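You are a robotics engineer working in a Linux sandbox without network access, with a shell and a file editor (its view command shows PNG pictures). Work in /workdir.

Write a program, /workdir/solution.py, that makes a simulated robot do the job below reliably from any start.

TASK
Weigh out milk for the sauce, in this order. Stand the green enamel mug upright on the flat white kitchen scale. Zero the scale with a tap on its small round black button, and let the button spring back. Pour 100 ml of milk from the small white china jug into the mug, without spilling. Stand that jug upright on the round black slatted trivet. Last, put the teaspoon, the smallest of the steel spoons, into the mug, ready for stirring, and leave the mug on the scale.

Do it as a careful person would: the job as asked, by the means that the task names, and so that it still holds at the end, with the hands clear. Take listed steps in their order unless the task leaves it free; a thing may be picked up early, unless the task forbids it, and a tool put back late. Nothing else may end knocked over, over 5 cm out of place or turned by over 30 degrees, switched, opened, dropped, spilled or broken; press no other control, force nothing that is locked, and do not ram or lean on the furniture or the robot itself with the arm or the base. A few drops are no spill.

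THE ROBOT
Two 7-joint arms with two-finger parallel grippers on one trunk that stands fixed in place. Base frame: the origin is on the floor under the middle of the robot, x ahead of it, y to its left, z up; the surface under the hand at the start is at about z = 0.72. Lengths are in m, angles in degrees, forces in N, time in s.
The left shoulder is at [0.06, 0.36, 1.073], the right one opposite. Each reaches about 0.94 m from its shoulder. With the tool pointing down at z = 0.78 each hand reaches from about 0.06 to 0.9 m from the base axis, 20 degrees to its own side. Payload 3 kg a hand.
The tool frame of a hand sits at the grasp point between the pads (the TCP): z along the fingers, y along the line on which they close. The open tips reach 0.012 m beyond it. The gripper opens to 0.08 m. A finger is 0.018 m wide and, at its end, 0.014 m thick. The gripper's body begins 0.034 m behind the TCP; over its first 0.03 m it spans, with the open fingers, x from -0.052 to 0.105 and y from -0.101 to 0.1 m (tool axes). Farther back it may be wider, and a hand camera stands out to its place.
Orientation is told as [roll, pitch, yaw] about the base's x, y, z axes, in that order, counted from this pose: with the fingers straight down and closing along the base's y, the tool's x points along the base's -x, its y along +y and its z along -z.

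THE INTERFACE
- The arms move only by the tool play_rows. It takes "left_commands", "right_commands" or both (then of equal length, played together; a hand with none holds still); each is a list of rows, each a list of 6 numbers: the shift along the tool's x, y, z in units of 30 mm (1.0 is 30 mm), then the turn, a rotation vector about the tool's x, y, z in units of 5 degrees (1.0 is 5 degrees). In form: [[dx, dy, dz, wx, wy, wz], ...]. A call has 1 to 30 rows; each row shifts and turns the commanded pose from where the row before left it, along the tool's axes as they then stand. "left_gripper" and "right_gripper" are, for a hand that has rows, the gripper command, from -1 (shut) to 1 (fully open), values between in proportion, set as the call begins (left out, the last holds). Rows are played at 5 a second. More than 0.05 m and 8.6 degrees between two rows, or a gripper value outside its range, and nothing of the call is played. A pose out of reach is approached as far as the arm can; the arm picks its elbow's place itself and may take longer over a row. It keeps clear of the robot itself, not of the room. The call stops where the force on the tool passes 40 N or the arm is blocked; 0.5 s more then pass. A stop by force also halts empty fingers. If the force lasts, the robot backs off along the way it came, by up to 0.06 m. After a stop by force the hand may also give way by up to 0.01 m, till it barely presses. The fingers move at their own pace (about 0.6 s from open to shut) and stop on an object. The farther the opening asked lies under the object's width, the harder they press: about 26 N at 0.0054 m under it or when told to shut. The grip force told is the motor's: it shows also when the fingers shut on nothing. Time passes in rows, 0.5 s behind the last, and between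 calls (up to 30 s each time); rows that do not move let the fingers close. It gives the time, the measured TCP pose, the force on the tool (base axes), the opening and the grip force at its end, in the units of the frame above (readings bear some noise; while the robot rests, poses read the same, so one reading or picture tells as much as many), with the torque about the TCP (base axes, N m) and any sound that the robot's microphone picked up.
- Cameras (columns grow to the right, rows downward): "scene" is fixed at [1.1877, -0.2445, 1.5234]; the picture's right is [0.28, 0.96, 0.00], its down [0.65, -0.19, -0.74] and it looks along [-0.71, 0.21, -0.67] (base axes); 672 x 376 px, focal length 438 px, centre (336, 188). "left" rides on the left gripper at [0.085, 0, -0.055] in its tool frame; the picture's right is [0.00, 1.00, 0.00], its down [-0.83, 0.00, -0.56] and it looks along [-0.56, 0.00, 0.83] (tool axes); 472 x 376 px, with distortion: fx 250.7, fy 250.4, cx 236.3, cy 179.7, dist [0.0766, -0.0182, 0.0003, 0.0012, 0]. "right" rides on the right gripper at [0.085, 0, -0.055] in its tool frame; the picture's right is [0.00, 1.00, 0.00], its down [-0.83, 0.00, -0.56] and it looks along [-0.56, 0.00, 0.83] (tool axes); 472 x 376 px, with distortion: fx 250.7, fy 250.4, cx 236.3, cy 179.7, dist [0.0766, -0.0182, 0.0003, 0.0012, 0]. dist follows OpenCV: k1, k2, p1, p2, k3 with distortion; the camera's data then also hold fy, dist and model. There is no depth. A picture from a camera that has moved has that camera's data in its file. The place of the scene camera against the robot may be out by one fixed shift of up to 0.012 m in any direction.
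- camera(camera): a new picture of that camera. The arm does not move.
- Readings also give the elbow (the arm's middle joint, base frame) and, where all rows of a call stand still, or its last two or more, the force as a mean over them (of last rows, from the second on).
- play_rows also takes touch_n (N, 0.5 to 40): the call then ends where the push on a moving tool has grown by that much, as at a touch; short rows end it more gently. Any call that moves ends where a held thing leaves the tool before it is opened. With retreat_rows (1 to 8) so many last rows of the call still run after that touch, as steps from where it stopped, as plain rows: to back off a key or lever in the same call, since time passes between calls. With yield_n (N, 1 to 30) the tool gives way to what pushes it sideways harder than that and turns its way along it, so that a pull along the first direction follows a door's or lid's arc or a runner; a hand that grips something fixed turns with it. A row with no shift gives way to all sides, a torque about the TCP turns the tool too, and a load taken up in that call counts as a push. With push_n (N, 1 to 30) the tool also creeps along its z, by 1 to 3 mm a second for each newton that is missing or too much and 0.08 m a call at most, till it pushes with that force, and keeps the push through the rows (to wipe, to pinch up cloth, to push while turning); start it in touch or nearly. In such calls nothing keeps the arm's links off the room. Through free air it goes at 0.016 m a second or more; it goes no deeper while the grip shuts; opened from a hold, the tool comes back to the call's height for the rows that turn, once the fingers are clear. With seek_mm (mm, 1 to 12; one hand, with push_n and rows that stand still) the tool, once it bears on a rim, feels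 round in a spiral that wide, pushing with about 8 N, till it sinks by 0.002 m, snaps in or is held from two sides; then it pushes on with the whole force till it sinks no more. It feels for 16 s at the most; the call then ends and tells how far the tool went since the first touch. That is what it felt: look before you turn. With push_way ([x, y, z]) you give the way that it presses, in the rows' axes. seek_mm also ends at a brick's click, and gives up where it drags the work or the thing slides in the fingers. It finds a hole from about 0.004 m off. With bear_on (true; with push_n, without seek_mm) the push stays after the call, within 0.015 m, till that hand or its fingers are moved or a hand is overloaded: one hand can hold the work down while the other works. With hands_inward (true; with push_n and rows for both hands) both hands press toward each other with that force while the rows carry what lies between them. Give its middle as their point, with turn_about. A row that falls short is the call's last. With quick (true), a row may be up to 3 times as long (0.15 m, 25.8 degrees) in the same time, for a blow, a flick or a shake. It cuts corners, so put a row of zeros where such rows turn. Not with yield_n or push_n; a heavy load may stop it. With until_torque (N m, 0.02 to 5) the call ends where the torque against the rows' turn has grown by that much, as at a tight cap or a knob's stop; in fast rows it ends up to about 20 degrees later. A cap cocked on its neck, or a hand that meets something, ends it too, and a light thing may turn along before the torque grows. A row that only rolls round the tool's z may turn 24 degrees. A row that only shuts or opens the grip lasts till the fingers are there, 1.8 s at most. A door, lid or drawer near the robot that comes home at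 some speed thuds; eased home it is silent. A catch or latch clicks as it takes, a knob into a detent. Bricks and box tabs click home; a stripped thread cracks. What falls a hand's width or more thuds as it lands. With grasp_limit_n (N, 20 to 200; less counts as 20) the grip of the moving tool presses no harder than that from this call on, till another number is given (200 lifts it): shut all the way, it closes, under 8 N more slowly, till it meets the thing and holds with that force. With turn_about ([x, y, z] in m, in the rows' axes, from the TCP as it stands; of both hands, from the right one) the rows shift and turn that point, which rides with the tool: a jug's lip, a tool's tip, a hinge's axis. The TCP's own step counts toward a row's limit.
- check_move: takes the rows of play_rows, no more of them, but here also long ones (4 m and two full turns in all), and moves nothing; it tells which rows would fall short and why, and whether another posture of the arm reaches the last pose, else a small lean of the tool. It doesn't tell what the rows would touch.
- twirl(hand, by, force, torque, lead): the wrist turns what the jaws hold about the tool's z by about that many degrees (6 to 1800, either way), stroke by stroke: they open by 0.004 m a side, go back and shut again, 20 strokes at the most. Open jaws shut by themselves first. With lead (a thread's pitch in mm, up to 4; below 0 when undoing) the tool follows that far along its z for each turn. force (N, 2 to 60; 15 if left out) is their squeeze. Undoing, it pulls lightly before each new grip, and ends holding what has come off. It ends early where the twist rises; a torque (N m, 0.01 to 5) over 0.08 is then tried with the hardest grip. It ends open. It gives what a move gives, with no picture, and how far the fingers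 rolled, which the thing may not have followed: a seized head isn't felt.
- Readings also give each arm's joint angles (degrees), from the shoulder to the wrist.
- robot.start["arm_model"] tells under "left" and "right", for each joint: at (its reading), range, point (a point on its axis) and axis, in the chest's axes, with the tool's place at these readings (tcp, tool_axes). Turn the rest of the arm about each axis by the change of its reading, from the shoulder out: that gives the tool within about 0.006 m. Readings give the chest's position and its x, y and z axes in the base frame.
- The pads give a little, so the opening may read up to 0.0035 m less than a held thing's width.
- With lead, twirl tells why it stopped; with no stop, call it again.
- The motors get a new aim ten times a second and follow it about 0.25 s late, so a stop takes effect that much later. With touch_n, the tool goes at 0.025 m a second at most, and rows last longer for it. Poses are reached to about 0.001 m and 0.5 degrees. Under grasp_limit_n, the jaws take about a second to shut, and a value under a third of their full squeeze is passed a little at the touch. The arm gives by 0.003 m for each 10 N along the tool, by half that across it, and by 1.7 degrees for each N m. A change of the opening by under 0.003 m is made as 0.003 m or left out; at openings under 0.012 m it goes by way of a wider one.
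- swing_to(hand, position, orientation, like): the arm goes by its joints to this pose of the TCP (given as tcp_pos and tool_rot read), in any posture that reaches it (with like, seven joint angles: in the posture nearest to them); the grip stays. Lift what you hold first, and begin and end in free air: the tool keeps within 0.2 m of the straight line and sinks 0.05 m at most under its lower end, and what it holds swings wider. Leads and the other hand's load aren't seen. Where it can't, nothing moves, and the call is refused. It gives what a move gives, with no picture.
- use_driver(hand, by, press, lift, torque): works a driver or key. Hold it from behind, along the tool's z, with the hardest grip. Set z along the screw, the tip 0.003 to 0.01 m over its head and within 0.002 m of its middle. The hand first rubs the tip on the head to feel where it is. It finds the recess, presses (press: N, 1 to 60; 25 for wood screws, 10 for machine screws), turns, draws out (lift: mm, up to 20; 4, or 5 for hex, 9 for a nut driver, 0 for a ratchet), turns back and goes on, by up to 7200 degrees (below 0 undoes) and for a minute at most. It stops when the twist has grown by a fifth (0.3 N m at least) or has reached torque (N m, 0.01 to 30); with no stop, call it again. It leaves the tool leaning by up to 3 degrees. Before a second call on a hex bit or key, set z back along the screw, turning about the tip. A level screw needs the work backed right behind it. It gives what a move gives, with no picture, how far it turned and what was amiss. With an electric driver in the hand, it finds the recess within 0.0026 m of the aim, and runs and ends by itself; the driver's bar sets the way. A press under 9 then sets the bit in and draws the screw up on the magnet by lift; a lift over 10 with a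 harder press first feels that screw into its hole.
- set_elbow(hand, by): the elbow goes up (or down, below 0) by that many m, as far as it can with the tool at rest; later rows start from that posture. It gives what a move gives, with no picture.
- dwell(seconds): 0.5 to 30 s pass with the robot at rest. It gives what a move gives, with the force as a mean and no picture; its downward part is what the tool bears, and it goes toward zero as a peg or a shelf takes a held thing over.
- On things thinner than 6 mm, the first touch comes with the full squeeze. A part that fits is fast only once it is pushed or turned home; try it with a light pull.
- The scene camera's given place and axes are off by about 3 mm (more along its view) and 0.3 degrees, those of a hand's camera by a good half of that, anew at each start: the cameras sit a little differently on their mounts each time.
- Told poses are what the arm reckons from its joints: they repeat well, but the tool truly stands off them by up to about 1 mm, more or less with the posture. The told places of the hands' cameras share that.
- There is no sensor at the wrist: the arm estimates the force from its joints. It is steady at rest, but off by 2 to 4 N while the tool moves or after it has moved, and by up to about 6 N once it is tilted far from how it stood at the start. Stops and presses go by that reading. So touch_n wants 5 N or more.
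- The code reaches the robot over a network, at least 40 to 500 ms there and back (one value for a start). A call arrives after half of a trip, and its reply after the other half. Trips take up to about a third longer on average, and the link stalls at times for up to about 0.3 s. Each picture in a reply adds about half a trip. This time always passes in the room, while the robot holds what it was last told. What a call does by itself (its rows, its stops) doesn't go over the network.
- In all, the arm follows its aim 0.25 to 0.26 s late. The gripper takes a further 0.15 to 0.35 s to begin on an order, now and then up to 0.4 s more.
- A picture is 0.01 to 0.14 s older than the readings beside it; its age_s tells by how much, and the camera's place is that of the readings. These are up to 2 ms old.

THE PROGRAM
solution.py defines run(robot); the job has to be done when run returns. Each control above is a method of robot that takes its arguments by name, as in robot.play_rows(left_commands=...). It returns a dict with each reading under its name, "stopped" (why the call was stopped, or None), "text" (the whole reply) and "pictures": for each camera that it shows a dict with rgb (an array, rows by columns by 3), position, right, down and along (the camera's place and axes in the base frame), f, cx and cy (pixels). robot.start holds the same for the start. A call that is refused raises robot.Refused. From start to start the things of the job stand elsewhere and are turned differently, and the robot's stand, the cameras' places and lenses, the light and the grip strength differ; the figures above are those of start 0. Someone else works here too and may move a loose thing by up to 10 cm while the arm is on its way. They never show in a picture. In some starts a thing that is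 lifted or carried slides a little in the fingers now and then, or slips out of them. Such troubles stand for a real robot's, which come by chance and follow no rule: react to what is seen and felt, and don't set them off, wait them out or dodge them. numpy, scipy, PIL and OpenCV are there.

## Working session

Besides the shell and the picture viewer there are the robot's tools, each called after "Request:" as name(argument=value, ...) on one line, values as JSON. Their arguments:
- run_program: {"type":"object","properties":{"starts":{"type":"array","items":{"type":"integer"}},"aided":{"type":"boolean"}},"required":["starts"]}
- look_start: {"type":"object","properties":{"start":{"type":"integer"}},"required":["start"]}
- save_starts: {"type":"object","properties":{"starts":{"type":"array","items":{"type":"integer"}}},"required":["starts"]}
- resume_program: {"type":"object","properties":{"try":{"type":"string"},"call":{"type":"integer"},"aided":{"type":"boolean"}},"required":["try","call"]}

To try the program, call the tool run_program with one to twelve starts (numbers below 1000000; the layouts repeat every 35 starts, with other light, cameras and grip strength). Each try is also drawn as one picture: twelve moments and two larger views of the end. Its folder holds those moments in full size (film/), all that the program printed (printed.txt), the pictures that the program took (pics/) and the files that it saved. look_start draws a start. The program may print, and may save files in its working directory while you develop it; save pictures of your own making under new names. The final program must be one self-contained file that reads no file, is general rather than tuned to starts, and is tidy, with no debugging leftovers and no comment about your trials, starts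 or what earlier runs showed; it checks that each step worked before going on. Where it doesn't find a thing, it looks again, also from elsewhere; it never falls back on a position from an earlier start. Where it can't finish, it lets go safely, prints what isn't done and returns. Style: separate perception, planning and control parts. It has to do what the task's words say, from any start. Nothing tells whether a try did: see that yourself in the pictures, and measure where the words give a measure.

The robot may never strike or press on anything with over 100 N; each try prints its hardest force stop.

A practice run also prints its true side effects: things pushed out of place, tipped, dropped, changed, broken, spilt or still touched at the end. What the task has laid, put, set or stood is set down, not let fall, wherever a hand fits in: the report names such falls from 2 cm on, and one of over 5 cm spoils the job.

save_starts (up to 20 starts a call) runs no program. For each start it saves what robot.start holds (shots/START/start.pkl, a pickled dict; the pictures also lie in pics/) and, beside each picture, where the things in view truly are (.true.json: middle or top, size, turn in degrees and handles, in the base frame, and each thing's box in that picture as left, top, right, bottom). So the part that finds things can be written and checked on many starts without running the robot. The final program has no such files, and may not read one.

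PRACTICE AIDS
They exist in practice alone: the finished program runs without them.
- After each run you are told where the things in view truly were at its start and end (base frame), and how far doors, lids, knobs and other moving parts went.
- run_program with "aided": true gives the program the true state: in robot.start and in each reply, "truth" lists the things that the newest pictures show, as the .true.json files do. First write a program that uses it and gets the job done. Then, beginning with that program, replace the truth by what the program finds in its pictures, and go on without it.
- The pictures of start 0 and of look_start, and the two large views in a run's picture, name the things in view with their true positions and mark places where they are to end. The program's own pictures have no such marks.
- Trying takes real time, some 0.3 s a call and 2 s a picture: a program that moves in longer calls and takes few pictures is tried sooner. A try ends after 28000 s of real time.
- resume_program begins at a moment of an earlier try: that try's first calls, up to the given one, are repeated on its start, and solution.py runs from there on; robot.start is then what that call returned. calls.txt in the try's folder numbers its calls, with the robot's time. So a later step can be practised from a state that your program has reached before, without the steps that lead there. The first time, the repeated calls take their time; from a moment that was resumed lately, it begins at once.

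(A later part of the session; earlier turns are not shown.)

```bash
cd /workdir && cat src/c_plan.py
```

```text
# ======================================================================================
# Planning
# ======================================================================================

TRAVEL_HEIGHT = 1.0  # free moves of an empty hand begin and end this high
HOVER = 0.10  # the height over its aim from which a hand takes a close look
CLUTTER_TOP = TABLE + 0.105  # the arm's links stay above this
# Spheres (x, y, z, radius) that enclose a hand and its wrist.
HAND_SPHERES = np.array(
    [(0, y, z, 0.036) for y in (-0.085, -0.043, 0, 0.043, 0.085) for z in (0.055, 0.092)]
    + [(0.035, 0, 0.062, 0.032), (-0.087, 0, 0.06, 0.028), (-0.05, 0, 0.08, 0.016),
       (0, 0.048, 0.008, 0.024), (0, -0.048, 0.008, 0.024), (0, 0, 0.14, 0.06), (0, 0, 0.215, 0.056)])
LINK_RADII = np.array([0.06, 0.055, 0.055, 0.08, 0.065, 0.065, 0.08, 0.07])
ARM_RADII = np.r_[HAND_SPHERES[:, 3], LINK_RADII]
WRIST = len(HAND_SPHERES) - 2  # the first of the spheres behind the gripper

Option = namedtuple("Option", "cost path choice")  # a path of hand poses and what it stands for
Plan = namedtuple("Plan", "cost side path joints choice")
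Grip = namedtuple("Grip", "cost hand opening widths")  # hand pose in the thing's frame; widths that mean a hold
Goal = namedtuple("Goal", "cost poses lets_go", defaults=[True])  # the thing's poses from its arrival on


class Arm:
    """Kinematics of one arm, for many postures (rows of joint angles in radians) at once."""

    def __init__(self, model, chest, chest_axes):
        self.rest = np.radians(model["at"])
        self.low, self.high = np.radians(model["range"]).T
        self.points = np.array(model["point"]) @ chest_axes + chest
        self.spins = np.array(model["axis"]) @ chest_axes
        self.spins /= np.linalg.norm(self.spins, axis=1, keepdims=True)
        self.tcp = np.array(model["tcp"]) @ chest_axes + chest
        self.hand_axes = (np.array(model["tool_axes"]) @ chest_axes).T @ TOOL_AXES
        self.cross = np.array([np.cross(np.eye(3), spin) for spin in self.spins])
        self.shoulder = self.points[1]
        self.outward = np.sign(self.shoulder[1])

    def frames(self, joints):
        """TCP, hand axes, and each joint's point and axis."""
        turn, shift = np.tile(np.eye(3), (len(joints), 1, 1)), np.zeros((len(joints), 3))
        points, spins = np.empty((2, len(joints), 7, 3))
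        for i, cross in enumerate(self.cross):
            points[:, i], spins[:, i] = turn @ self.points[i] + shift, turn @ self.spins[i]
            angle = (joints[:, i] - self.rest[i])[:, None, None]
            turn = turn @ (np.eye(3) + np.sin(angle) * cross + (1 - np.cos(angle)) * (cross @ cross))
            shift = points[:, i] - turn @ self.points[i]
        return turn @ self.tcp + shift, turn @ self.hand_axes, points, spins

    def pose(self, posture):
        tcp, hand, *_ = self.frames(posture[None])
        return pose_from(tcp[0], hand[0])

    def solve(self, joints, poses, rounds, damping):
        """Move each posture toward its pose by the least joint motion; also give the error left."""
        target = axes(poses)
        for _ in range(rounds):
            tcp, hand, points, spins = self.frames(joints)
            twist = Rotation.from_matrix(target @ hand.transpose(0, 2, 1)).as_rotvec()
            error = np.hstack([poses[:, :3] - tcp, 0.3 * twist])
            jacobian = np.concatenate([np.cross(spins, tcp[:, None] - points), 0.3 * spins], 2)
            gram = jacobian.transpose(0, 2, 1) @ jacobian + damping ** 2 * np.eye(6)
            step = (jacobian @ np.linalg.solve(gram, error[..., None]))[..., 0]
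            step *= 0.4 / np.maximum(np.abs(step).max(1, keepdims=True), 0.4)
            joints = np.clip(joints + step, self.low, self.high)
        return joints, np.abs(error).max(1)

    def postures(self, poses):
        """Distinct postures that reach the poses, and the index of the pose that each reaches."""
        seeds = np.radians([(-swivel * 0.8, 20, swivel, 110, forearm, 40, wrist) for swivel, forearm, wrist
                            in product((0, -35, 35, -75, 75), (0, -110, 110), (-140, -45, 50))])
        owner = np.repeat(np.arange(len(poses)), len(seeds))
        joints = np.tile(seeds, (len(poses), 1))
        joints[:, 0] += self.spins[0, 2] * np.radians(bearing((poses[owner, :3] - self.shoulder).T))
        joints, error = self.solve(joints, poses[owner], 20, 0.02)
        joints, owner = joints[error < 1e-3], owner[error < 1e-3]
        keep = np.unique(np.c_[owner, np.round(joints[:, ::2] / 0.5)], axis=0, return_index=True)[1]
        return joints[keep], owner[keep]

    def spheres(self, joints):
        """Centres of the spheres that enclose hand and arm, in the order of ARM_RADII."""
        tcp, hand, points, spins = self.frames(joints)
        elbow, wrist, across = points[:, 3], points[:, 4], 0.07 * spins[:, 5]
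        links = [wrist, wrist + across, wrist - across]
        links += [wrist + share * (elbow - wrist) for share in (0.25, 0.5, 0.75, 1)]
        links.append((elbow + self.shoulder) / 2)
        return np.hstack([tcp[:, None] + HAND_SPHERES[:, :3] @ hand.transpose(0, 2, 1), np.stack(links, 1)])

    def entry(self, pose):
        """Where a path to the pose begins: high above it, at an easy distance from the shoulder."""
        distance = flat_distance(pose, self.shoulder)
        outward = (np.clip(distance, 0.38, 0.74) - distance) * heading(bearing(pose[:3] - self.shoulder))
        return at_height(pose, max(pose[2], TRAVEL_HEIGHT)) + np.r_[outward, 0, 0, 0]

    def stretch(self, poses):
        """Least distance from the shoulder to the wrist with the hand at these poses."""
        up = axes(poses)[..., 2]
        gap = self.shoulder - poses[..., :3] - 0.207 * up
        along = (gap * up).sum(-1)
        return np.hypot(along, np.linalg.norm(gap - along[..., None] * up, axis=-1) - 0.088)

    def strain(self, joints, others):
        """Cost of postures: joint limits, a straight elbow, and nearness to room and other arm."""
        def excess(value, free, span):
            return np.maximum(0, (value - free) / span) ** 2

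        centres = self.spheres(joints)
        links, elbow = centres[:, -len(LINK_RADII):], centres[:, -2]
        slack = np.degrees(np.minimum(joints - self.low, self.high - joints).min(1))
        gap = (np.linalg.norm(centres[:, 4::2, None] - others, axis=3)
               - ARM_RADII[4::2, None] - ARM_RADII).min((1, 2))
        beside = centres[:, WRIST:] - self.shoulder * [1, -1, 1]
        beside[..., 2] = np.maximum(beside[..., 2], 0)
        pillar_gap = (np.linalg.norm(beside, axis=2) - ARM_RADII[WRIST:]).min(1)  # to the other arm's base axis
        side = elbow[:, 1] * self.outward
        return (excess(-slack, -18, 5) + excess(-np.degrees(joints[:, 3]), -55, 8)
                + excess(-(links[..., 2] - LINK_RADII).min(1), -CLUTTER_TOP - 0.02, 0.007)
                + excess(-gap, -0.04, 0.012) + excess(-pillar_gap, -0.18, 0.013) + excess(side, 0.52, 0.035)
                + excess(-side - np.maximum(elbow[:, 0], 0), -0.26, 0.03)
                + 0.3 * excess(np.abs(side - abs(self.shoulder[1])), 0, 0.2)
                + excess(-elbow[:, 2], -self.shoulder[2] - 0.06, 0.04))


def leg_steps(paths, step=0.05, turn=12.0):
    change = np.abs(np.diff(paths, axis=-2))
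    steps = np.maximum(np.linalg.norm(change[..., :3], axis=-1) / step, change[..., 3:].max(-1) / turn)
    return np.maximum(1, np.ceil(steps.reshape(-1, steps.shape[-1]).max(0))).astype(int)


class Planner:
    """Chooses grips, paths and postures for the two arms."""

    MAX_STRETCH = 0.7155
    MAX_STRAIN = 9.0

    def __init__(self, start):
        chest, chest_axes = np.array(start["chest position"]), np.array(start["chest axes"])
        self.arms = {side: Arm(start["arm_model"][side], chest, chest_axes) for side in SIDES}
        self.shoulders = [arm.shoulder for arm in self.arms.values()]
        self.failures = []  # plans that came to nothing; others like them cost more
        self.parks = {side: self.rank(side, [Option(0, np.array([self.park_pose(side)] * 2), None)],
                                      np.full((len(ARM_RADII), 3), 9.0))[0] for side in SIDES}

    def park_pose(self, side):
        outward = self.arms[side].outward
        return make_pose((0.36, 0.45 * outward, 1.13), roll=-20 * outward, pitch=14)

    def parked_other(self, side):
        other = other_side(side)
        return self.arms[other].spheres(self.parks[other].joints[:1])[0]

    def rank(self, side, options, others=None, joints=None, limit=40):
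        """The options that the arm can follow, best first, each with its postures on the way.

        With joints the paths go on from that posture; otherwise the first posture is chosen too.
        """
        arm = self.arms[side]
        others = self.parked_other(side) if others is None else others
        if not options:
            return []
        paths = np.array([option.path for option in options])
        stretch = arm.stretch(paths[:, 1:]).max(1)
        costs = np.array([option.cost for option in options], float)
        for aim in (failure.path[1] for failure in self.failures if failure.side == side):
            apart = np.linalg.norm(paths[:, 1, :3] - aim[:3], axis=1) / 0.03
            costs += 4 * np.exp(-apart ** 2 - (angle_between(aim, paths[:, 1]) / 30) ** 2)
        order = np.argsort(costs + 150 * np.maximum(0, stretch - 0.70))
        order = order[stretch[order] < self.MAX_STRETCH]
        for first in range(0, min(len(order), 8 * limit), limit):
            batch = order[first:first + limit]
            if joints is None:
                start, owner = arm.postures(paths[batch, 0])
            else:
                start, owner = np.tile(joints, (len(batch), 1)), np.arange(len(batch))
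            owner, strain, tracks = self._follow(arm, start, batch[owner], paths, others, joints is None)
            plans = {}
            for i in np.argsort(costs[owner] + strain):
                option = options[owner[i]]
                plans.setdefault(owner[i], Plan(costs[owner[i]] + strain[i], side, option.path, tracks[i], option.choice))
            if plans:
                return list(plans.values())
        return []

    def _follow(self, arm, joints, owner, paths, others, free_start):
        """Track the paths as the robot does and keep the postures that get through."""
        if not len(owner):
            return owner, np.zeros(0), None
        worst = arm.strain(joints, others)
        allowed = np.full(len(owner), self.MAX_STRAIN) if free_start else np.maximum(self.MAX_STRAIN, worst + 2)
        tracks = joints[:, None]
        for leg, steps in enumerate(leg_steps(paths[np.unique(owner)])):
            for share in np.arange(1, steps + 1) / steps:
                poses = paths[owner, leg] * (1 - share) + paths[owner, leg + 1] * share
                joints, error = arm.solve(joints, poses, 3, 0.005)
                worst = np.maximum(worst, arm.strain(joints, others))
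                keep = (error < 0.002) & (worst < allowed)
                joints, owner, worst, allowed, tracks = (a[keep] for a in (joints, owner, worst, allowed, tracks))
                if not len(owner):
                    return owner, worst, None
            tracks = np.hstack([tracks, joints[:, None]])
        return owner, worst, tracks

    def swings(self, side, start, end, others):
        """The postures through which an arm gets to the end, directly or by a detour; none if it cannot."""
        arm = self.arms[side]
        if self._can_swing(arm, [start, end], others):
            return [end]
        shifts = [(0, 0, 0.12), (0.1, 0, 0.2), (0, 0.2 * arm.outward, 0)]
        for share, shift in product((0.5, 0.7, 0.3), shifts):
            between = start + share * (end - start)
            between = arm.solve(between[None], arm.pose(between)[None] + np.r_[shift, 0, 0, 0], 8, 0.02)[0][0]
            if self._can_swing(arm, [start, between, end], others):
                return [between, end]
        return []

    @staticmethod
    def _can_swing(arm, postures, others):
        """Whether the straight ways between the postures stay high and clear of the other arm."""
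        centres = arm.spheres(np.vstack([np.linspace(a, b, 15) for a, b in zip(postures, postures[1:])]))
        gaps = np.linalg.norm(centres[:, :, None] - others, axis=3) - ARM_RADII[:, None] - ARM_RADII
        lowest = (centres[..., 2] - ARM_RADII).min(1)
        return (gaps.min() > 0.01 and lowest.min() > min(CLUTTER_TOP + 0.08, lowest[[0, -1]].min() - 0.01)
                and (np.abs(centres[..., 1]) + ARM_RADII).max() < 0.76)

    def _carries(self, side, kind, thing, hold, goals, relief):
        """Options for carrying a thing to a goal, and for rising from there if it is let go."""
        for goal in goals:
            ending, goal_cost = list(compose(np.array(goal.poses), hold)), goal.cost
            if goal.lets_go:
                goal_cost += crowding(relief, ending[-1])
                ending.append(self.arms[side].entry(ending[-1]))
            for cost, way in carrying_ways(kind, thing, goal.poses[0], relief):
                yield Option(goal_cost + cost, [*compose(way, hold), *ending], goal)

    def hauls(self, kind, thing, grips, goals, relief):
        """Plans, for either arm, for taking a thing from where it lies to one of the goals."""
        plans, grasps = [], [compose(thing, grip.hand) for grip in grips]
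        for side, arm in self.arms.items():
            approaches = [Option(grip.cost, np.array([arm.entry(grasp), raised(grasp, HOVER), grasp]), grip)
                          for grip, grasp in zip(grips, grasps)]
            options = []
            for approach in self.rank(side, approaches, limit=80)[:12 if kind == "mug" else 5]:
                grip = approach.choice
                options += [Option(grip.cost + cost, unwrapped([*approach.path, *path]), grip)
                            for cost, path, _ in self._carries(side, kind, thing, grip.hand, goals(side, grip.hand), relief)]
            plans += self.rank(side, options)
        return sorted(plans, key=lambda plan: plan.cost)

    def stopovers(self, onward, thing, relief):
        """Goals on the bare table from which the onward plans exist, each at the cost of those."""
        def remoteness(spot):
            return flat_distance(spot, thing) + 3 * max(flat_distance(spot, arm.shoulder) for arm in self.arms.values())

        spots, goals = [], []
        for spot in sorted(relief.free_spots(0.085), key=remoteness):
            if len(spots) < 4 and len(goals) < 8 and all(flat_distance(spot, other) > 0.1 for other in spots):
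                spots.append(spot)
                for yaw in range(0, 360, 60):
                    goals += [standing_goal(spot, yaw, plan.cost) for plan in onward(make_pose(spot, yaw=yaw))[:1]]
        return goals

    def deliver(self, side, kind, hand, hold, joints, goals, relief):
        """Plans for taking a thing that is in the hand to one of the goals."""
        options = [option._replace(path=unwrapped([hand, *option.path]))
                   for option in self._carries(side, kind, compose(hand, invert(hold)), hold, goals, relief)]
        return self.rank(side, options, joints=joints)

    def look(self, side, target, turns, distance, best_slant):
        """Plans for a view of the target from above."""
        toward = bearing(target - self.arms[side].shoulder)
        options = []
        for turn, slant in product(turns, (10, 25, 40, 52)):
            pose = view_pose(target, toward + turn, slant, distance)
            pose = at_height(pose, max(pose[2], CLUTTER_TOP + 0.075))
            cost = abs(turn) / 80 + abs(slant - best_slant) / 30
            options.append(Option(cost, np.array([self.arms[side].entry(pose), pose]), None))
        return self.rank(side, options)

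    def watch(self, pour, scale, mug):
        """Plans for the other hand to see the display, unhidden, and the mug all through a pour."""
        side, pourer = other_side(pour.side), self.arms[pour.side]
        tracks = pourer.spheres(pour.joints[-len(POUR_TILTS) - 1:])
        blockers = np.vstack([tracks.reshape(-1, 3), to_world(mug, [(0, 0, 0.02), (0, 0, 0.06), (0.055, 0, 0.045)])])
        radii = np.r_[np.tile(ARM_RADII, len(tracks)), 0.047, 0.049, 0.027]
        display = to_world(scale, SCALE_DISPLAY)
        corners = to_world(scale, SCALE_DISPLAY + np.array(list(product((-1, 1), (-1, 1), (0,)))) * [*DISPLAY_HALF, 0])
        options = []
        for around, slant, distance in product(range(0, 360, 15), (20, 30, 40, 50, 58), (0.17, 0.21, 0.25, 0.30)):
            back = heading(around) * np.sin(np.radians(slant)) + UP * np.cos(np.radians(slant))
            rays = (display + distance * back - corners)[:, None]
            offsets = blockers - corners[:, None]
            nearest = np.clip((offsets * rays).sum(2) / (rays ** 2).sum(2), 0, 1)[..., None] * rays
            view_gap = (np.linalg.norm(offsets - nearest, axis=2) - radii).min()
            if view_gap < 0.004:
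                continue
            for spin, aside in product(range(0, 360, 45), (0, 20)):
                pose = view_pose(display, around + 180, slant, distance, spin, aside)
                mug_cut = out_of_picture(pose, mug[:3] + 0.02 * UP)
                centres = to_world(pose, HAND_SPHERES[:, :3])
                gap = (np.linalg.norm(centres[:, None] - blockers, axis=2) - radii - HAND_SPHERES[:, 3:]).min()
                lowest = (centres[:, 2] - HAND_SPHERES[:, 3]).min()
                if gap > 0.03 and lowest > CLUTTER_TOP and tilt_of(pose) < 72 and mug_cut < 0.25:
                    away = pose + np.r_[0.07 * heading(bearing(pose[:3] - mug[:3])) + 0.07 * UP, 0, 0, 0]
                    cost = (12 * distance / np.cos(np.radians(slant)) + 40 * max(0, 0.06 - gap)
                            + 60 * max(0, 0.015 - view_gap) + tilt_of(pose) / 60 + 4 * mug_cut)
                    options.append(Option(cost, np.array([self.arms[side].entry(away), away, pose]), None))
        arm = self.arms[side]
        return [plan for plan in self.rank(side, options, tracks[0])
                if (np.linalg.norm(arm.spheres(plan.joints[-1:])[0][:, None] - blockers, axis=2)
                    - radii - ARM_RADII[:, None]).min() > 0.02]

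    def tap(self, side, scale, relief):
        """Plans for pressing the scale's button with the shut fingertips."""
        button = to_world(scale, SCALE_BUTTON)
        toward = bearing(button - self.arms[side].shoulder)
        options = []
        for yaw, pitch, roll in product(range(-180, 180, 10), (-14, 0, 14, 28), (-18, -11, 0, 11, 18)):
            pose = make_pose((0, 0, 0), roll, pitch, yaw)
            tip = np.array([0.006 * np.sign(pitch), -0.008 * np.sign(roll), -FINGER_REACH])
            pose[:3] = button - axes(pose) @ tip
            gap = relief.gap(to_world(raised(pose, -0.003), HAND_BODY))
            cost = (abs(wrap(yaw - toward)) / 120 + abs(pitch) / 20 + abs(roll) / 20
                    + 150 * max(0, 0.012 - gap) + 400 * max(0, -gap))
            options.append(Option(cost, np.array([self.arms[side].entry(pose), pose]), None))
        return self.rank(side, options)


def other_side(side):
    return SIDES[1 - SIDES.index(side)]


def view_pose(target, yaw, slant, distance, spin=0, aside=0):
    """Hand pose whose camera sees the target along a line slanted from the vertical toward yaw.

    The camera is spun about that line, and tipped so that the target shows aside of the fingers.
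    """
    line = axes(make_pose((0, 0, 0), pitch=-slant, yaw=yaw))
    hand = line @ axes(make_pose((0, 0, 0), pitch=CAMERA_SLANT - aside, yaw=spin))
    return pose_from(target + distance * line[:, 2] - hand @ CAMERA_PLACE, hand)


def out_of_picture(pose, point):
    """How far, in focal lengths, a point lies outside the middle of the picture that a hand takes."""
    down, right, back = to_world(invert(compose(pose, make_pose(CAMERA_PLACE, pitch=-CAMERA_SLANT))), point)
    return max(0, down / back - 0.5, -down / back - 0.35, abs(right / back) - 0.65)


def carrying_ways(kind, thing, arrival, relief):
    """Costs and poses of the ways that keep a thing just clear of what it passes, turning it either way round."""
    shortest = wrap(arrival[5] - thing[5])
    for turn in (shortest, shortest - 360 * np.sign(shortest)):
        if abs(turn) < 335:
            turning = np.linspace(thing, at_yaw(arrival, thing[5] + turn), Relief.ROUTE_LEGS + 1)
            lowest = (axes(turning)[:, 2] @ SOLIDS[kind].T).min(1, keepdims=True)
            for cost, points in relief.routes(kind, tuple(thing[:3]), tuple(arrival[:3])):
                yield cost + abs(turn) / 150, np.c_[points - lowest * UP, turning[:, 3:]]


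def crowding(relief, hand, opening=None):
    """Cost of a hand pose for coming near the things around it; the fingers count if their opening is given."""
    points = HAND_BODY if opening is None else np.vstack([HAND_BODY, finger_points(opening)])
    gap = relief.gap(to_world(hand, points))
    return 100 * max(0, 0.008 - gap) + 400 * max(0, -gap)


def mug_grips(mug, relief):
    """Pinches of the mug's wall from above, away from the handle."""
    grips = []
    for around, quarter, pitch in product(range(60, 301, 30), (-90, 90), (0, -20, 20, -33, 33, -42, 42)):
        depth = np.interp(abs(pitch), (20, 42), (0.016, 0.006))
        hand = make_pose((MUG_WALL - 0.001) * heading(around) + (MUG_HEIGHT - depth) * UP, 0, pitch, around + quarter)
        cost = (pitch / 17) ** 2 + crowding(relief, compose(mug, hand), 0.04)
        grips.append(Grip(cost, hand, 0.04, (0.0015, 0.009)))
    return grips


def jug_grips(jug, relief):
    """The neck from above, with the camera over the handle; the jug hangs under this grip."""
    return [Grip(0, make_pose((0, 0, 0.0865)), FULL_OPENING, (0.057, 0.0625))]


def any_jug_grips(jug, relief):
    neck = jug_grips(jug, relief)[0]
    hands = [make_pose(neck.hand[:3], 0, pitch, facing) for pitch, facing in product((0, -18, 18), (0, 180))]
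    return [neck._replace(hand=hand, cost=abs(hand[4]) / 12 + hand[5] / 180) for hand in hands]


def spoon_grips(spoon, relief, places=(-0.022, -0.032), leans=(10, 20, 30, 40)):
    """Pinches across the spoon's handle where it arches, with both fingertips reaching below it.

    The hand leans toward the handle's end, and never so that its camera looks along the table.
    """
    grips, opening = [], 0.028
    for x, lean, facing, roll in product(places, leans, (0, 180), (0, -8, 8, -15, 15)):
        pitch = lean if facing else -lean
        hand = make_pose((x - FINGER_REACH * np.sin(np.radians(lean)), 0, 0), roll, pitch, facing)
        hand[2] = 0.001 - to_world(hand, finger_points(opening))[:, 2].min()
        if pitch >= -10 and np.interp(x, *SPOON_PROFILE.T[::2]) > 0.0025 + 0.03 * abs(np.sin(np.radians(roll))):
            cost = abs(pitch - 25) / 30 + abs(roll) / 6 + 40 * abs(x - places[0]) + crowding(relief, compose(spoon, hand))
            grips.append(Grip(cost, hand, opening, (0.0005, 0.012)))
    return grips


def any_spoon_grips(spoon, relief):
    return spoon_grips(spoon, relief, (-0.01, -0.032, 0.012), (-30, -20, -10, 0, 10, 20, 30))


# The grips that will do for moving a thing from one place to another.
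ANY_GRIPS = {"mug": mug_grips, "jug": any_jug_grips, "spoon": any_spoon_grips}


def standing_goal(position, yaw, cost=0.0):
    return Goal(cost, [make_pose(position + 0.025 * UP, yaw=yaw), make_pose(position, yaw=yaw)])


def mug_goals(scale, shoulders):
    """On the pan within reach of a pour, with the handle away from the button and from the jug's side."""
    place = to_world(scale, SCALE_PAN - [0.008, 0, 0])
    shoulder = min(shoulders, key=lambda point: flat_distance(point, place))
    place += np.clip(flat_distance(shoulder, place) - 0.79, 0, 0.022) * heading(bearing(shoulder - place))
    return [standing_goal(place, scale[5] + turn, abs(turn - 120) / 60) for turn in (105, 120, 135)]


def trivet_goals(trivet, shoulder):
    """In the trivet's middle, or a little toward where the arm reaches more easily."""
    aside = 0.028 * np.sign(0.55 - flat_distance(trivet, shoulder)) * heading(bearing(trivet[:3] - shoulder))
    return [standing_goal(trivet[:3] + TRIVET_HEIGHT * UP + share * aside, yaw, 2 * share)
            for yaw, share in product(range(0, 360, 30), (0, 1))]


POUR_TILTS = (22, 30, 38, 46, 56, 66, 76)
MAX_TILT = 82


def pour_pose(mug, yaw, tilt, hold):
    """The jug's pose with its lip over the mug, as low as jug and hand can go without touching."""
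    pose = make_pose((0, 0, 0), pitch=tilt, yaw=yaw)
    lip = mug[:3] - np.interp(tilt, (22, 40), (0.002, 0.017)) * heading(yaw)
    pose[:3] = lip - axes(pose) @ JUG_LIP
    points = to_world(pose, np.vstack([SOLIDS["jug"], to_world(hold, np.vstack([HAND_BODY, finger_points(0.06)]))]))
    outside = np.maximum(0, flat_distance(points.T, mug) - MUG_RIM - 0.005)
    return raised(pose, (mug[2] + MUG_HEIGHT + 0.011 - 2 * outside - points[:, 2]).max())


def pour_goals(mug, hold, shoulder):
    """Pours in the direction of the shoulder, which keeps the wrist within reach."""
    home = bearing(shoulder - mug[:3])
    goals = []
    for aside in range(-60, 61, 12):
        yaw = home + aside
        if abs(wrap(yaw + 180 - mug[5])) > 45:
            inward = np.clip(flat_distance(mug, shoulder) - 0.77, 0, 0.1) * heading(home)
            ready = make_pose(mug[:3] + inward + (MUG_HEIGHT + 0.022) * UP, yaw=yaw)
            goals.append(Goal((aside / 40) ** 2, [ready] + [pour_pose(mug, yaw, t, hold) for t in POUR_TILTS], False))
    return goals


SPOON_RELEASE = 0.018  # the opening that lets the spoon go in the mug's mouth


def spoon_goals(mug, hold, clearing):
    """Bowl down at the mug's bottom, handle slanting up over the opposite side of the rim.

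    The spoon gets its slant over the clearing, from where it goes level to above the mug's mouth.
    """
    goals = []
    hand = to_world(hold, np.vstack([HAND_BODY, finger_points(SPOON_RELEASE)]))
    for slope in (56, 62, 68, 74):
        pose = make_pose((0, 0, 0), pitch=slope)
        points = to_world(pose, SOLIDS["spoon"])
        sunk = points[points[:, 2] < points[:, 2].min() + MUG_HEIGHT]
        room = np.sqrt((MUG_WALL - 0.007) ** 2 - sunk[:, 1] ** 2)
        pose[:3] = (room - sunk[:, 0]).min(), 0, MUG_FLOOR + 0.002 - points[:, 2].min()
        height = clearing[2] - points[:, 2].min()
        around = to_world(pose, hand)
        gap = np.hypot(np.hypot(around[:, 0], around[:, 1]) - MUG_WALL, np.maximum(0, around[:, 2] - MUG_HEIGHT)).min()
        if gap > 0.0105:
            inside = (slope - 56) / 20 + 200 * max(0, 0.016 - gap)
            for yaw in range(0, 360, 20):
                rest = compose(make_pose(mug[:3], yaw=yaw), pose)
                ready, above = (at_height(make_pose(place, pitch=slope, yaw=yaw), height)
                                for place in (clearing + 0.04 * heading(yaw), rest[:3] - 0.022 * heading(yaw)))
                goals.append(Goal(inside, [ready, above, rest]))
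    return sorted(goals, key=lambda goal: goal.cost)[:36]
```

```bash
cd /workdir && cat src/d1_rig.py src/d2_work.py
```

```text
# ======================================================================================
# Control
# ======================================================================================

class Rig:
    """The robot's controls in terms of hand poses."""

    ROW_TIME = 0.2
    MAX_ROWS = 30

    def __init__(self, robot):
        self.robot = robot
        self.readings = dict(robot.start)
        self.aims = {side: self.pose(side) for side in SIDES}

    def pose(self, side):
        return np.r_[self.readings[f"{side}_tcp_pos"], self.readings[f"{side}_tool_rot"]]

    def joints(self, side):
        return np.radians(self.readings[f"{side}_joint angles"])

    def width(self, side):
        return self.readings[f"{side}_gripper_width"]

    def time(self):
        return self.readings["t"]

    def _call(self, control, **arguments):
        reply = getattr(self.robot, control)(**arguments)
        self.readings.update(reply)
        return reply

    def picture(self, side):
        return self._call("camera", camera=side)["pictures"][side]

    def wait(self, seconds):
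        self._call("dwell", seconds=seconds)

    def swing(self, side, pose, joints):
        """Go by the joints to a pose in the given posture; tell whether the hand got there."""
        try:
            self._call("swing_to", hand=side, position=pose[:3].tolist(), orientation=wrap(pose[3:]).tolist(),
                       like=np.degrees(joints).tolist())
        except self.robot.Refused:
            return False
        self.aims[side] = self.pose(side)
        return np.linalg.norm(self.aims[side][:3] - pose[:3]) < 0.01

    def set_opening(self, side, opening):
        self._call("play_rows", **{f"{side}_commands": [[0.0] * 6] * 4, f"{side}_gripper": self._order(opening)})
        return self.width(side)

    def move(self, side, *poses, speed=0.2, spin=40.0, opening=None, flowing=False, **guards):
        """Go through the poses, easing into and out of each leg unless flowing; tell whether it ran to its end."""
        if opening is not None:
            guards[f"{side}_gripper"] = self._order(opening)
        path = unwrapped([self.aims[side], *poses])
        calls = [[]]
        for stretch in [path] if flowing else zip(path, path[1:]):
            for leg in self._legs(stretch, speed, spin):
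                if len(calls[-1]) + len(leg) > self.MAX_ROWS:
                    calls.append([])
                calls[-1] += leg
        return all(self._play(side, steps, guards) for steps in calls)

    def tap(self, side, depth, force):
        """Go down slowly till the push has grown by the force, and back off in the same call."""
        sinks = [*np.arange(0.001, depth, 0.001), depth - 0.008, depth - 0.016]
        self._play(side, [raised(self.aims[side], -sink) for sink in sinks], {"touch_n": force, "retreat_rows": 2})

    def _legs(self, path, speed, spin):
        change = np.diff(path, axis=0)
        times = np.maximum(np.linalg.norm(change[:, :3], axis=1) / speed, np.abs(change[:, 3:]).sum(1) / spin) + 1e-6
        pose_at = interp1d(np.r_[0, np.cumsum(times)] / times.sum(), path, axis=0, fill_value="extrapolate")
        rows = times.sum() / self.ROW_TIME
        parts = max(1, int(np.ceil(rows / (self.MAX_ROWS - 3))))
        count = int(np.ceil(rows / parts)) + (2 if rows > 1.5 else 1)
        pace = np.minimum(np.minimum(np.arange(count), np.arange(count)[::-1]) + 1, 3)
        shares = np.cumsum(pace) / pace.sum()
        return [list(pose_at((part + shares) / parts)) for part in range(parts)]

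    def _play(self, side, steps, guards):
        rows = []
        for before, after in zip([self.aims[side]] + steps, steps):
            tool = axes(before) @ TOOL_AXES
            turn = Rotation.from_matrix(tool.T @ axes(after) @ TOOL_AXES).as_rotvec(degrees=True)
            rows.append(np.r_[(after[:3] - before[:3]) @ tool / 0.03, turn / 5].tolist())
        stopped = self._call("play_rows", **{f"{side}_commands": rows}, **guards)["stopped"]
        reached = self.pose(side)
        miss, skew = np.linalg.norm(reached[:3] - steps[-1][:3]), angle_between(reached, steps[-1])
        self.aims[side] = reached if stopped or miss > 0.0035 or skew > 1.5 else steps[-1]
        return not stopped and miss < 0.008 and skew < 4

    @staticmethod
    def _order(opening):
        return float(np.clip(2 * opening / FULL_OPENING - 1, -1, 1))

# A thing in a hand. Hold is the hand's pose in the thing's frame, and looks is that pose as the
# camera has it; origin is where the thing was taken from.
Load = namedtuple("Load", "side kind grip hold looks origin")
GENTLE = 0.04  # m/s at which things are lifted and lowered


class Worker:
    """Looks for things, takes them, carries them and sets them down, checking each move."""

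    # Poses of the left hand, mirrored for the right one, from which the table is searched.
    STATIONS = [(0.45, 0.14, 1.06, 6, 22, 0), (0.56, 0.28, 1.02, 0, 30, 0), (0.42, 0.46, 1.02, 0, 38, 0),
                (0.38, 0.16, 1.02, 0, 40, -30)]
    EASY = 6.5  # a haul that costs more is weighed against one with a stopover

    def __init__(self, robot):
        self.rig, self.planner, self.scene = Rig(robot), Planner(robot.start), Scene()
        self.things = self.scene.things
        self.load = None
        self.camera_offsets, self.first_views = {}, []

    # Looking

    def calibrate(self):
        """Find where the hands' cameras truly sit; the pictures of the start then serve as first views."""
        for side in SIDES:
            picture, hand = self.rig.robot.start["pictures"][side], self.rig.pose(side)
            self.park(side)
            self.camera_offsets[side] = camera_offset(picture, hand, self.rig.picture(side))
            self.first_views.append(View(picture, hand, FULL_OPENING, self.camera_offsets[side]))

    def _view_of(self, side, picture):
        return View(picture, self.rig.pose(side), self.rig.width(side), self.camera_offsets[side])

    def view(self, side):
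        """A new view from a hand, less what the load and the other arm hide."""
        view = self._view_of(side, self.rig.picture(side))
        view.hide({self.load.kind: self._carried()} if self.load else {}, zip(self._spheres(other_side(side)), ARM_RADII))
        return view

    def views_of(self, target, distance=0.24, slant=10):
        """Go to one view of the target after another, for as long as more are asked for."""
        self.free_hands()
        side = min(SIDES, key=lambda side: flat_distance(target, self.planner.arms[side].shoulder))
        for turns in ((0, -25, 25), (45, 70), (-45, -70)):
            plans = self.planner.look(side, target, turns, distance, slant)
            if plans:
                plan = plans[0]
                if not near(self.rig.aims[side], plan.path[-1], 0.015, 5):
                    plan = self.enter(plans)
                    self.rig.move(side, plan.path[-1], opening=FULL_OPENING)
                yield self.view(side)
                self.planner.failures.append(plan)

    def find_missing(self):
        """Look for what is missing: around its last place, then over the whole table from more and more sides."""
        for kind in [kind for kind in self.things if kind in self.scene.missing]:
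            any(self.scene.track(kind, view) for view in self.views_of(self.things[kind][:3], 0.3))
        if not self.scene.missing:
            return
        views, self.first_views = self.first_views, []
        for side in SIDES:
            self.park(side)
        views += [self.view(side) for side in SIDES]
        for station in self.STATIONS:
            for side, arm in self.planner.arms.items():
                self.rig.move(side, np.multiply(station, [1, arm.outward, 1, arm.outward, 1, arm.outward]))
                views.append(self.view(side))
                self.rig.move(side, self.planner.park_pose(side))
            self.scene.find_missing(views, Scene.LIKELY if station is self.STATIONS[-1] else Scene.CLEAR)
            if not self.scene.missing:
                return
        raise Unfinished("cannot find the " + " or the ".join(self.scene.missing))

    def confirm(self, kind, *views, expected=None, turn=14):
        """Make sure that a thing is where it was thought to be, and refine its pose."""
        expected = self.things[kind] if expected is None else expected
        if not any(self.scene.track(kind, view) for view in views):
            raise Setback(f"the {kind} is not in view")
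        if not near(self.things[kind], expected, 0.014, turn):
            raise Setback(f"the {kind} is not where it was")

    def recheck(self, kind, views):
        """Make sure that a thing has not been moved, as far as the views show it."""
        doubts = []
        for view in views:
            in_place = self.scene.in_place(kind, view)
            if in_place:
                return
            if in_place is not None:
                doubts.append(view)
        if doubts:
            self.confirm(kind, *doubts)

    def both_views(self, side):
        """A view from this hand and, if it is asked for, one from the other."""
        return map(self.view, (side, other_side(side)))

    # Moving an empty hand

    def _spheres(self, side):
        return self.planner.arms[side].spheres(self.rig.joints(side)[None])[0]

    def _rise(self, side):
        pose = self.rig.aims[side]
        if pose[2] < TRAVEL_HEIGHT - 0.01:
            self.rig.move(side, at_height(pose, min(pose[2] + HOVER, TRAVEL_HEIGHT)), self.planner.arms[side].entry(pose))

    def _swing(self, plan):
        """Swing to the start of a plan; tell whether the arm got there."""
        side = plan.side
        postures = self.planner.swings(side, self.rig.joints(side), plan.joints[0], self._spheres(other_side(side)))
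        poses = [self.planner.arms[side].pose(posture) for posture in postures[:-1]] + [plan.path[0]]
        return bool(postures) and all(self.rig.swing(side, *stop) for stop in zip(poses, postures))

    def park(self, side):
        park = self.planner.parks[side]
        if np.abs(self.rig.joints(side) - park.joints[0]).max() > 0.15:
            self._rise(side)
            if not self._swing(park):
                hand = self.rig.aims[side]
                self.rig.move(side, np.r_[park.path[0][:2], hand[2:]])
                if not self.rig.swing(side, park.path[0], park.joints[0]):
                    self.rig.move(side, park.path[0])

    def enter(self, plans):
        """Swing to the start of the first plan that can be reached, and give that plan."""
        for plan in plans[:24]:
            if not self.load:
                self.park(other_side(plan.side))
            self._rise(plan.side)
            if self._swing(plan):
                return plan
            self.park(plan.side)
            if self._swing(plan):
                return plan
            self.planner.failures.append(plan)
        raise Setback("the arms find no way there")

    # Handling things

    def bring(self, kind, grips, goals, suits=lambda plan: True):
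        """Bring a thing to the start of one of its goals, by way of a stopover if need be; give the plan."""
        relief = self.scene.relief(without=kind)

        def onward(thing):
            return self.planner.hauls(kind, thing, grips(thing, relief), goals, relief)

        if self.load:
            plan = self._carry(goals, suits)
            if plan:
                return plan
            self.set_aside(self.planner.stopovers(onward, self._carried(), relief))
        thing = self.things[kind]
        plans = onward(thing)
        if not plans or plans[0].cost > self.EASY:
            stops = self.planner.stopovers(onward, thing, relief)
            detours = self.planner.hauls(kind, thing, ANY_GRIPS[kind](thing, relief), lambda *_: stops, relief)
            if detours and (not plans or detours[0].cost + 2 < plans[0].cost):
                self._pick(kind, detours)
                self.set_aside(stops)
                plans = onward(self.things[kind])
        self._pick(kind, plans)
        plan = self._carry(goals, suits)
        if not plan:
            raise Setback(f"the {kind} has to be taken anew")
        return plan

    def _pick(self, kind, plans):
        plan = self.enter(plans)
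        side, grip, planned = plan.side, plan.choice, self.things[kind]
        self.planner.failures.append(plan)  # till the fingers hold the thing
        for height, speed in ((HOVER, 0.2), (0.035, 0.1)):
            above = raised(compose(self.things[kind], grip.hand), height)
            arrived = self.rig.move(side, above, speed=speed, opening=grip.opening)
            self.confirm(kind, self.view(side), expected=planned, turn=30)
            if not arrived:
                raise Setback(f"the hand did not get to the {kind}")
        grasp = compose(self.things[kind], grip.hand)
        self.rig.move(side, grasp, speed=0.025, touch_n=8)
        if not (near(self.rig.pose(side), grasp, 0.004, 3)
                and grip.widths[0] <= self.rig.set_opening(side, 0) <= grip.widths[1]):
            self._let_go(side, grip.opening)
            raise Setback(f"the fingers missed the {kind}")
        self.planner.failures.pop()
        self.load = Load(side, kind, grip, grip.hand, self._seen_hold(side, kind, grip.hand, 0.02), self.things[kind])
        self.move_load(raised(grasp, Relief.CLEARANCE))

    def _seen_hold(self, side, kind, hold, margin):
        """The hold as the hand's camera has it now, or as it was if the camera cannot tell."""
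        if kind not in Scene.HELD:
            return hold
        seen = fit_hold(kind, self._view_of(side, self.rig.picture(side)), self.rig.pose(side), hold, margin)
        return seen.pose if seen.score > Scene.HELD[kind] else hold

    def _carried(self):
        return compose(self.rig.pose(self.load.side), invert(self.load.hold))

    def move_load(self, *poses, speed=GENTLE, spin=35):
        """Move the hand with its load, make sure that the load came along, and see how it sits now."""
        side, kind, grip, hold, looks, _ = self.load
        arrived = self.rig.move(side, *poses, speed=speed, spin=spin, flowing=True)
        if not arrived:
            self.rig.wait(1.0)
        seen = self._seen_hold(side, kind, looks, 0.15)
        self.things[kind] = self._carried()
        if self.rig.width(side) < 0.6 * grip.widths[0]:
            self.release(at_height(make_pose(self.things[kind][:3], yaw=self.things[kind][5]), TABLE), grip.opening)
            self.scene.missing.append(kind)
            raise Setback(f"the {kind} slipped out")
        self.load = self.load._replace(hold=compose(compose(hold, invert(looks)), seen), looks=seen)
        if not arrived:
            raise Setback(f"the {kind} did not get through")

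    def holds_well(self):
        return near(self.load.hold, self.load.grip.hand, 0.009, 7)

    def _carry(self, goals, suits=lambda plan: True):
        """Carry the load to the start of a goal, planning anew whenever it slides; give the plan, if any."""
        for _ in range(6):
            side, kind, _, hold, *_ = self.load
            plans = self.planner.deliver(side, kind, self.rig.aims[side], hold, self.rig.joints(side),
                                         goals(side, hold), self.scene.relief(without=kind))
            plan = next(filter(suits, plans), None)
            if not plan:
                break
            lift, *route, arrival = plan.path[1:Relief.ROUTE_LEGS + 3]
            for poses, speed in (([lift], GENTLE), (route, 2 * GENTLE), ([arrival], GENTLE)):
                if not near(poses[-1], self.rig.aims[side], 0.003, 1):
                    self.move_load(*poses, speed=speed)
                if not near(self.load.hold, hold, 0.002, 2):
                    break
            else:
                return plan
        return None

    def free_hands(self):
        if self.load:
            self.set_aside()

    def set_aside(self, stops=()):
        """Stand the load on the bare table: at one of the stops, or else near where it came from."""
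        side, kind, *_, origin = self.load
        spots = sorted(self.scene.relief(without=kind).free_spots(0.07), key=lambda spot: flat_distance(spot, origin))
        anywhere = [standing_goal(spot, origin[5] + turn, 10 * flat_distance(spot, origin))
                    for spot, turn in product(spots[:36:3], range(0, 360, 45))]
        plan = self._carry(lambda *_: stops) or self._carry(lambda *_: anywhere)
        if not plan:
            self.move_load(self.planner.arms[side].entry(self.rig.aims[side]))
            plan = self._carry(lambda *_: anywhere)
        if not plan:
            raise Unfinished(f"there is no place for the {kind}")
        self.set_down(plan.choice.poses[-1])

    def stand_on(self, base, kind, goals):
        """Stand a thing on the scale or the trivet, after a last look that it is still there."""
        plan = self.bring(kind, ANY_GRIPS[kind], goals)
        self.recheck(base, self.both_views(plan.side))
        self.set_down(plan.choice.poses[-1])

    def set_down(self, rest):
        """Lower the load till it stands, let go, and see that it stands there."""
        side, kind, grip, hold, *_ = self.load
        self.rig.move(side, compose(raised(rest, 0.012), hold), speed=0.025, touch_n=8)
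        self.rig.move(side, compose(raised(rest, 0 if kind == "spoon" else -0.009), hold), speed=0.008, touch_n=6)
        self.release(rest, grip.opening)
        view = self.view(side)
        self.confirm(kind, view)
        self.scene.carver.add(view, self.things)

    def release(self, rest, opening):
        side, self.things[self.load.kind] = self.load.side, rest
        self.load = None
        self._let_go(side, opening)

    def _let_go(self, side, opening):
        self.rig.set_opening(side, opening)
        clear = compose(self.rig.aims[side], make_pose(0.035 * UP))
        self.rig.move(side, clear, raised(clear, HOVER - 0.035), speed=0.08)
```

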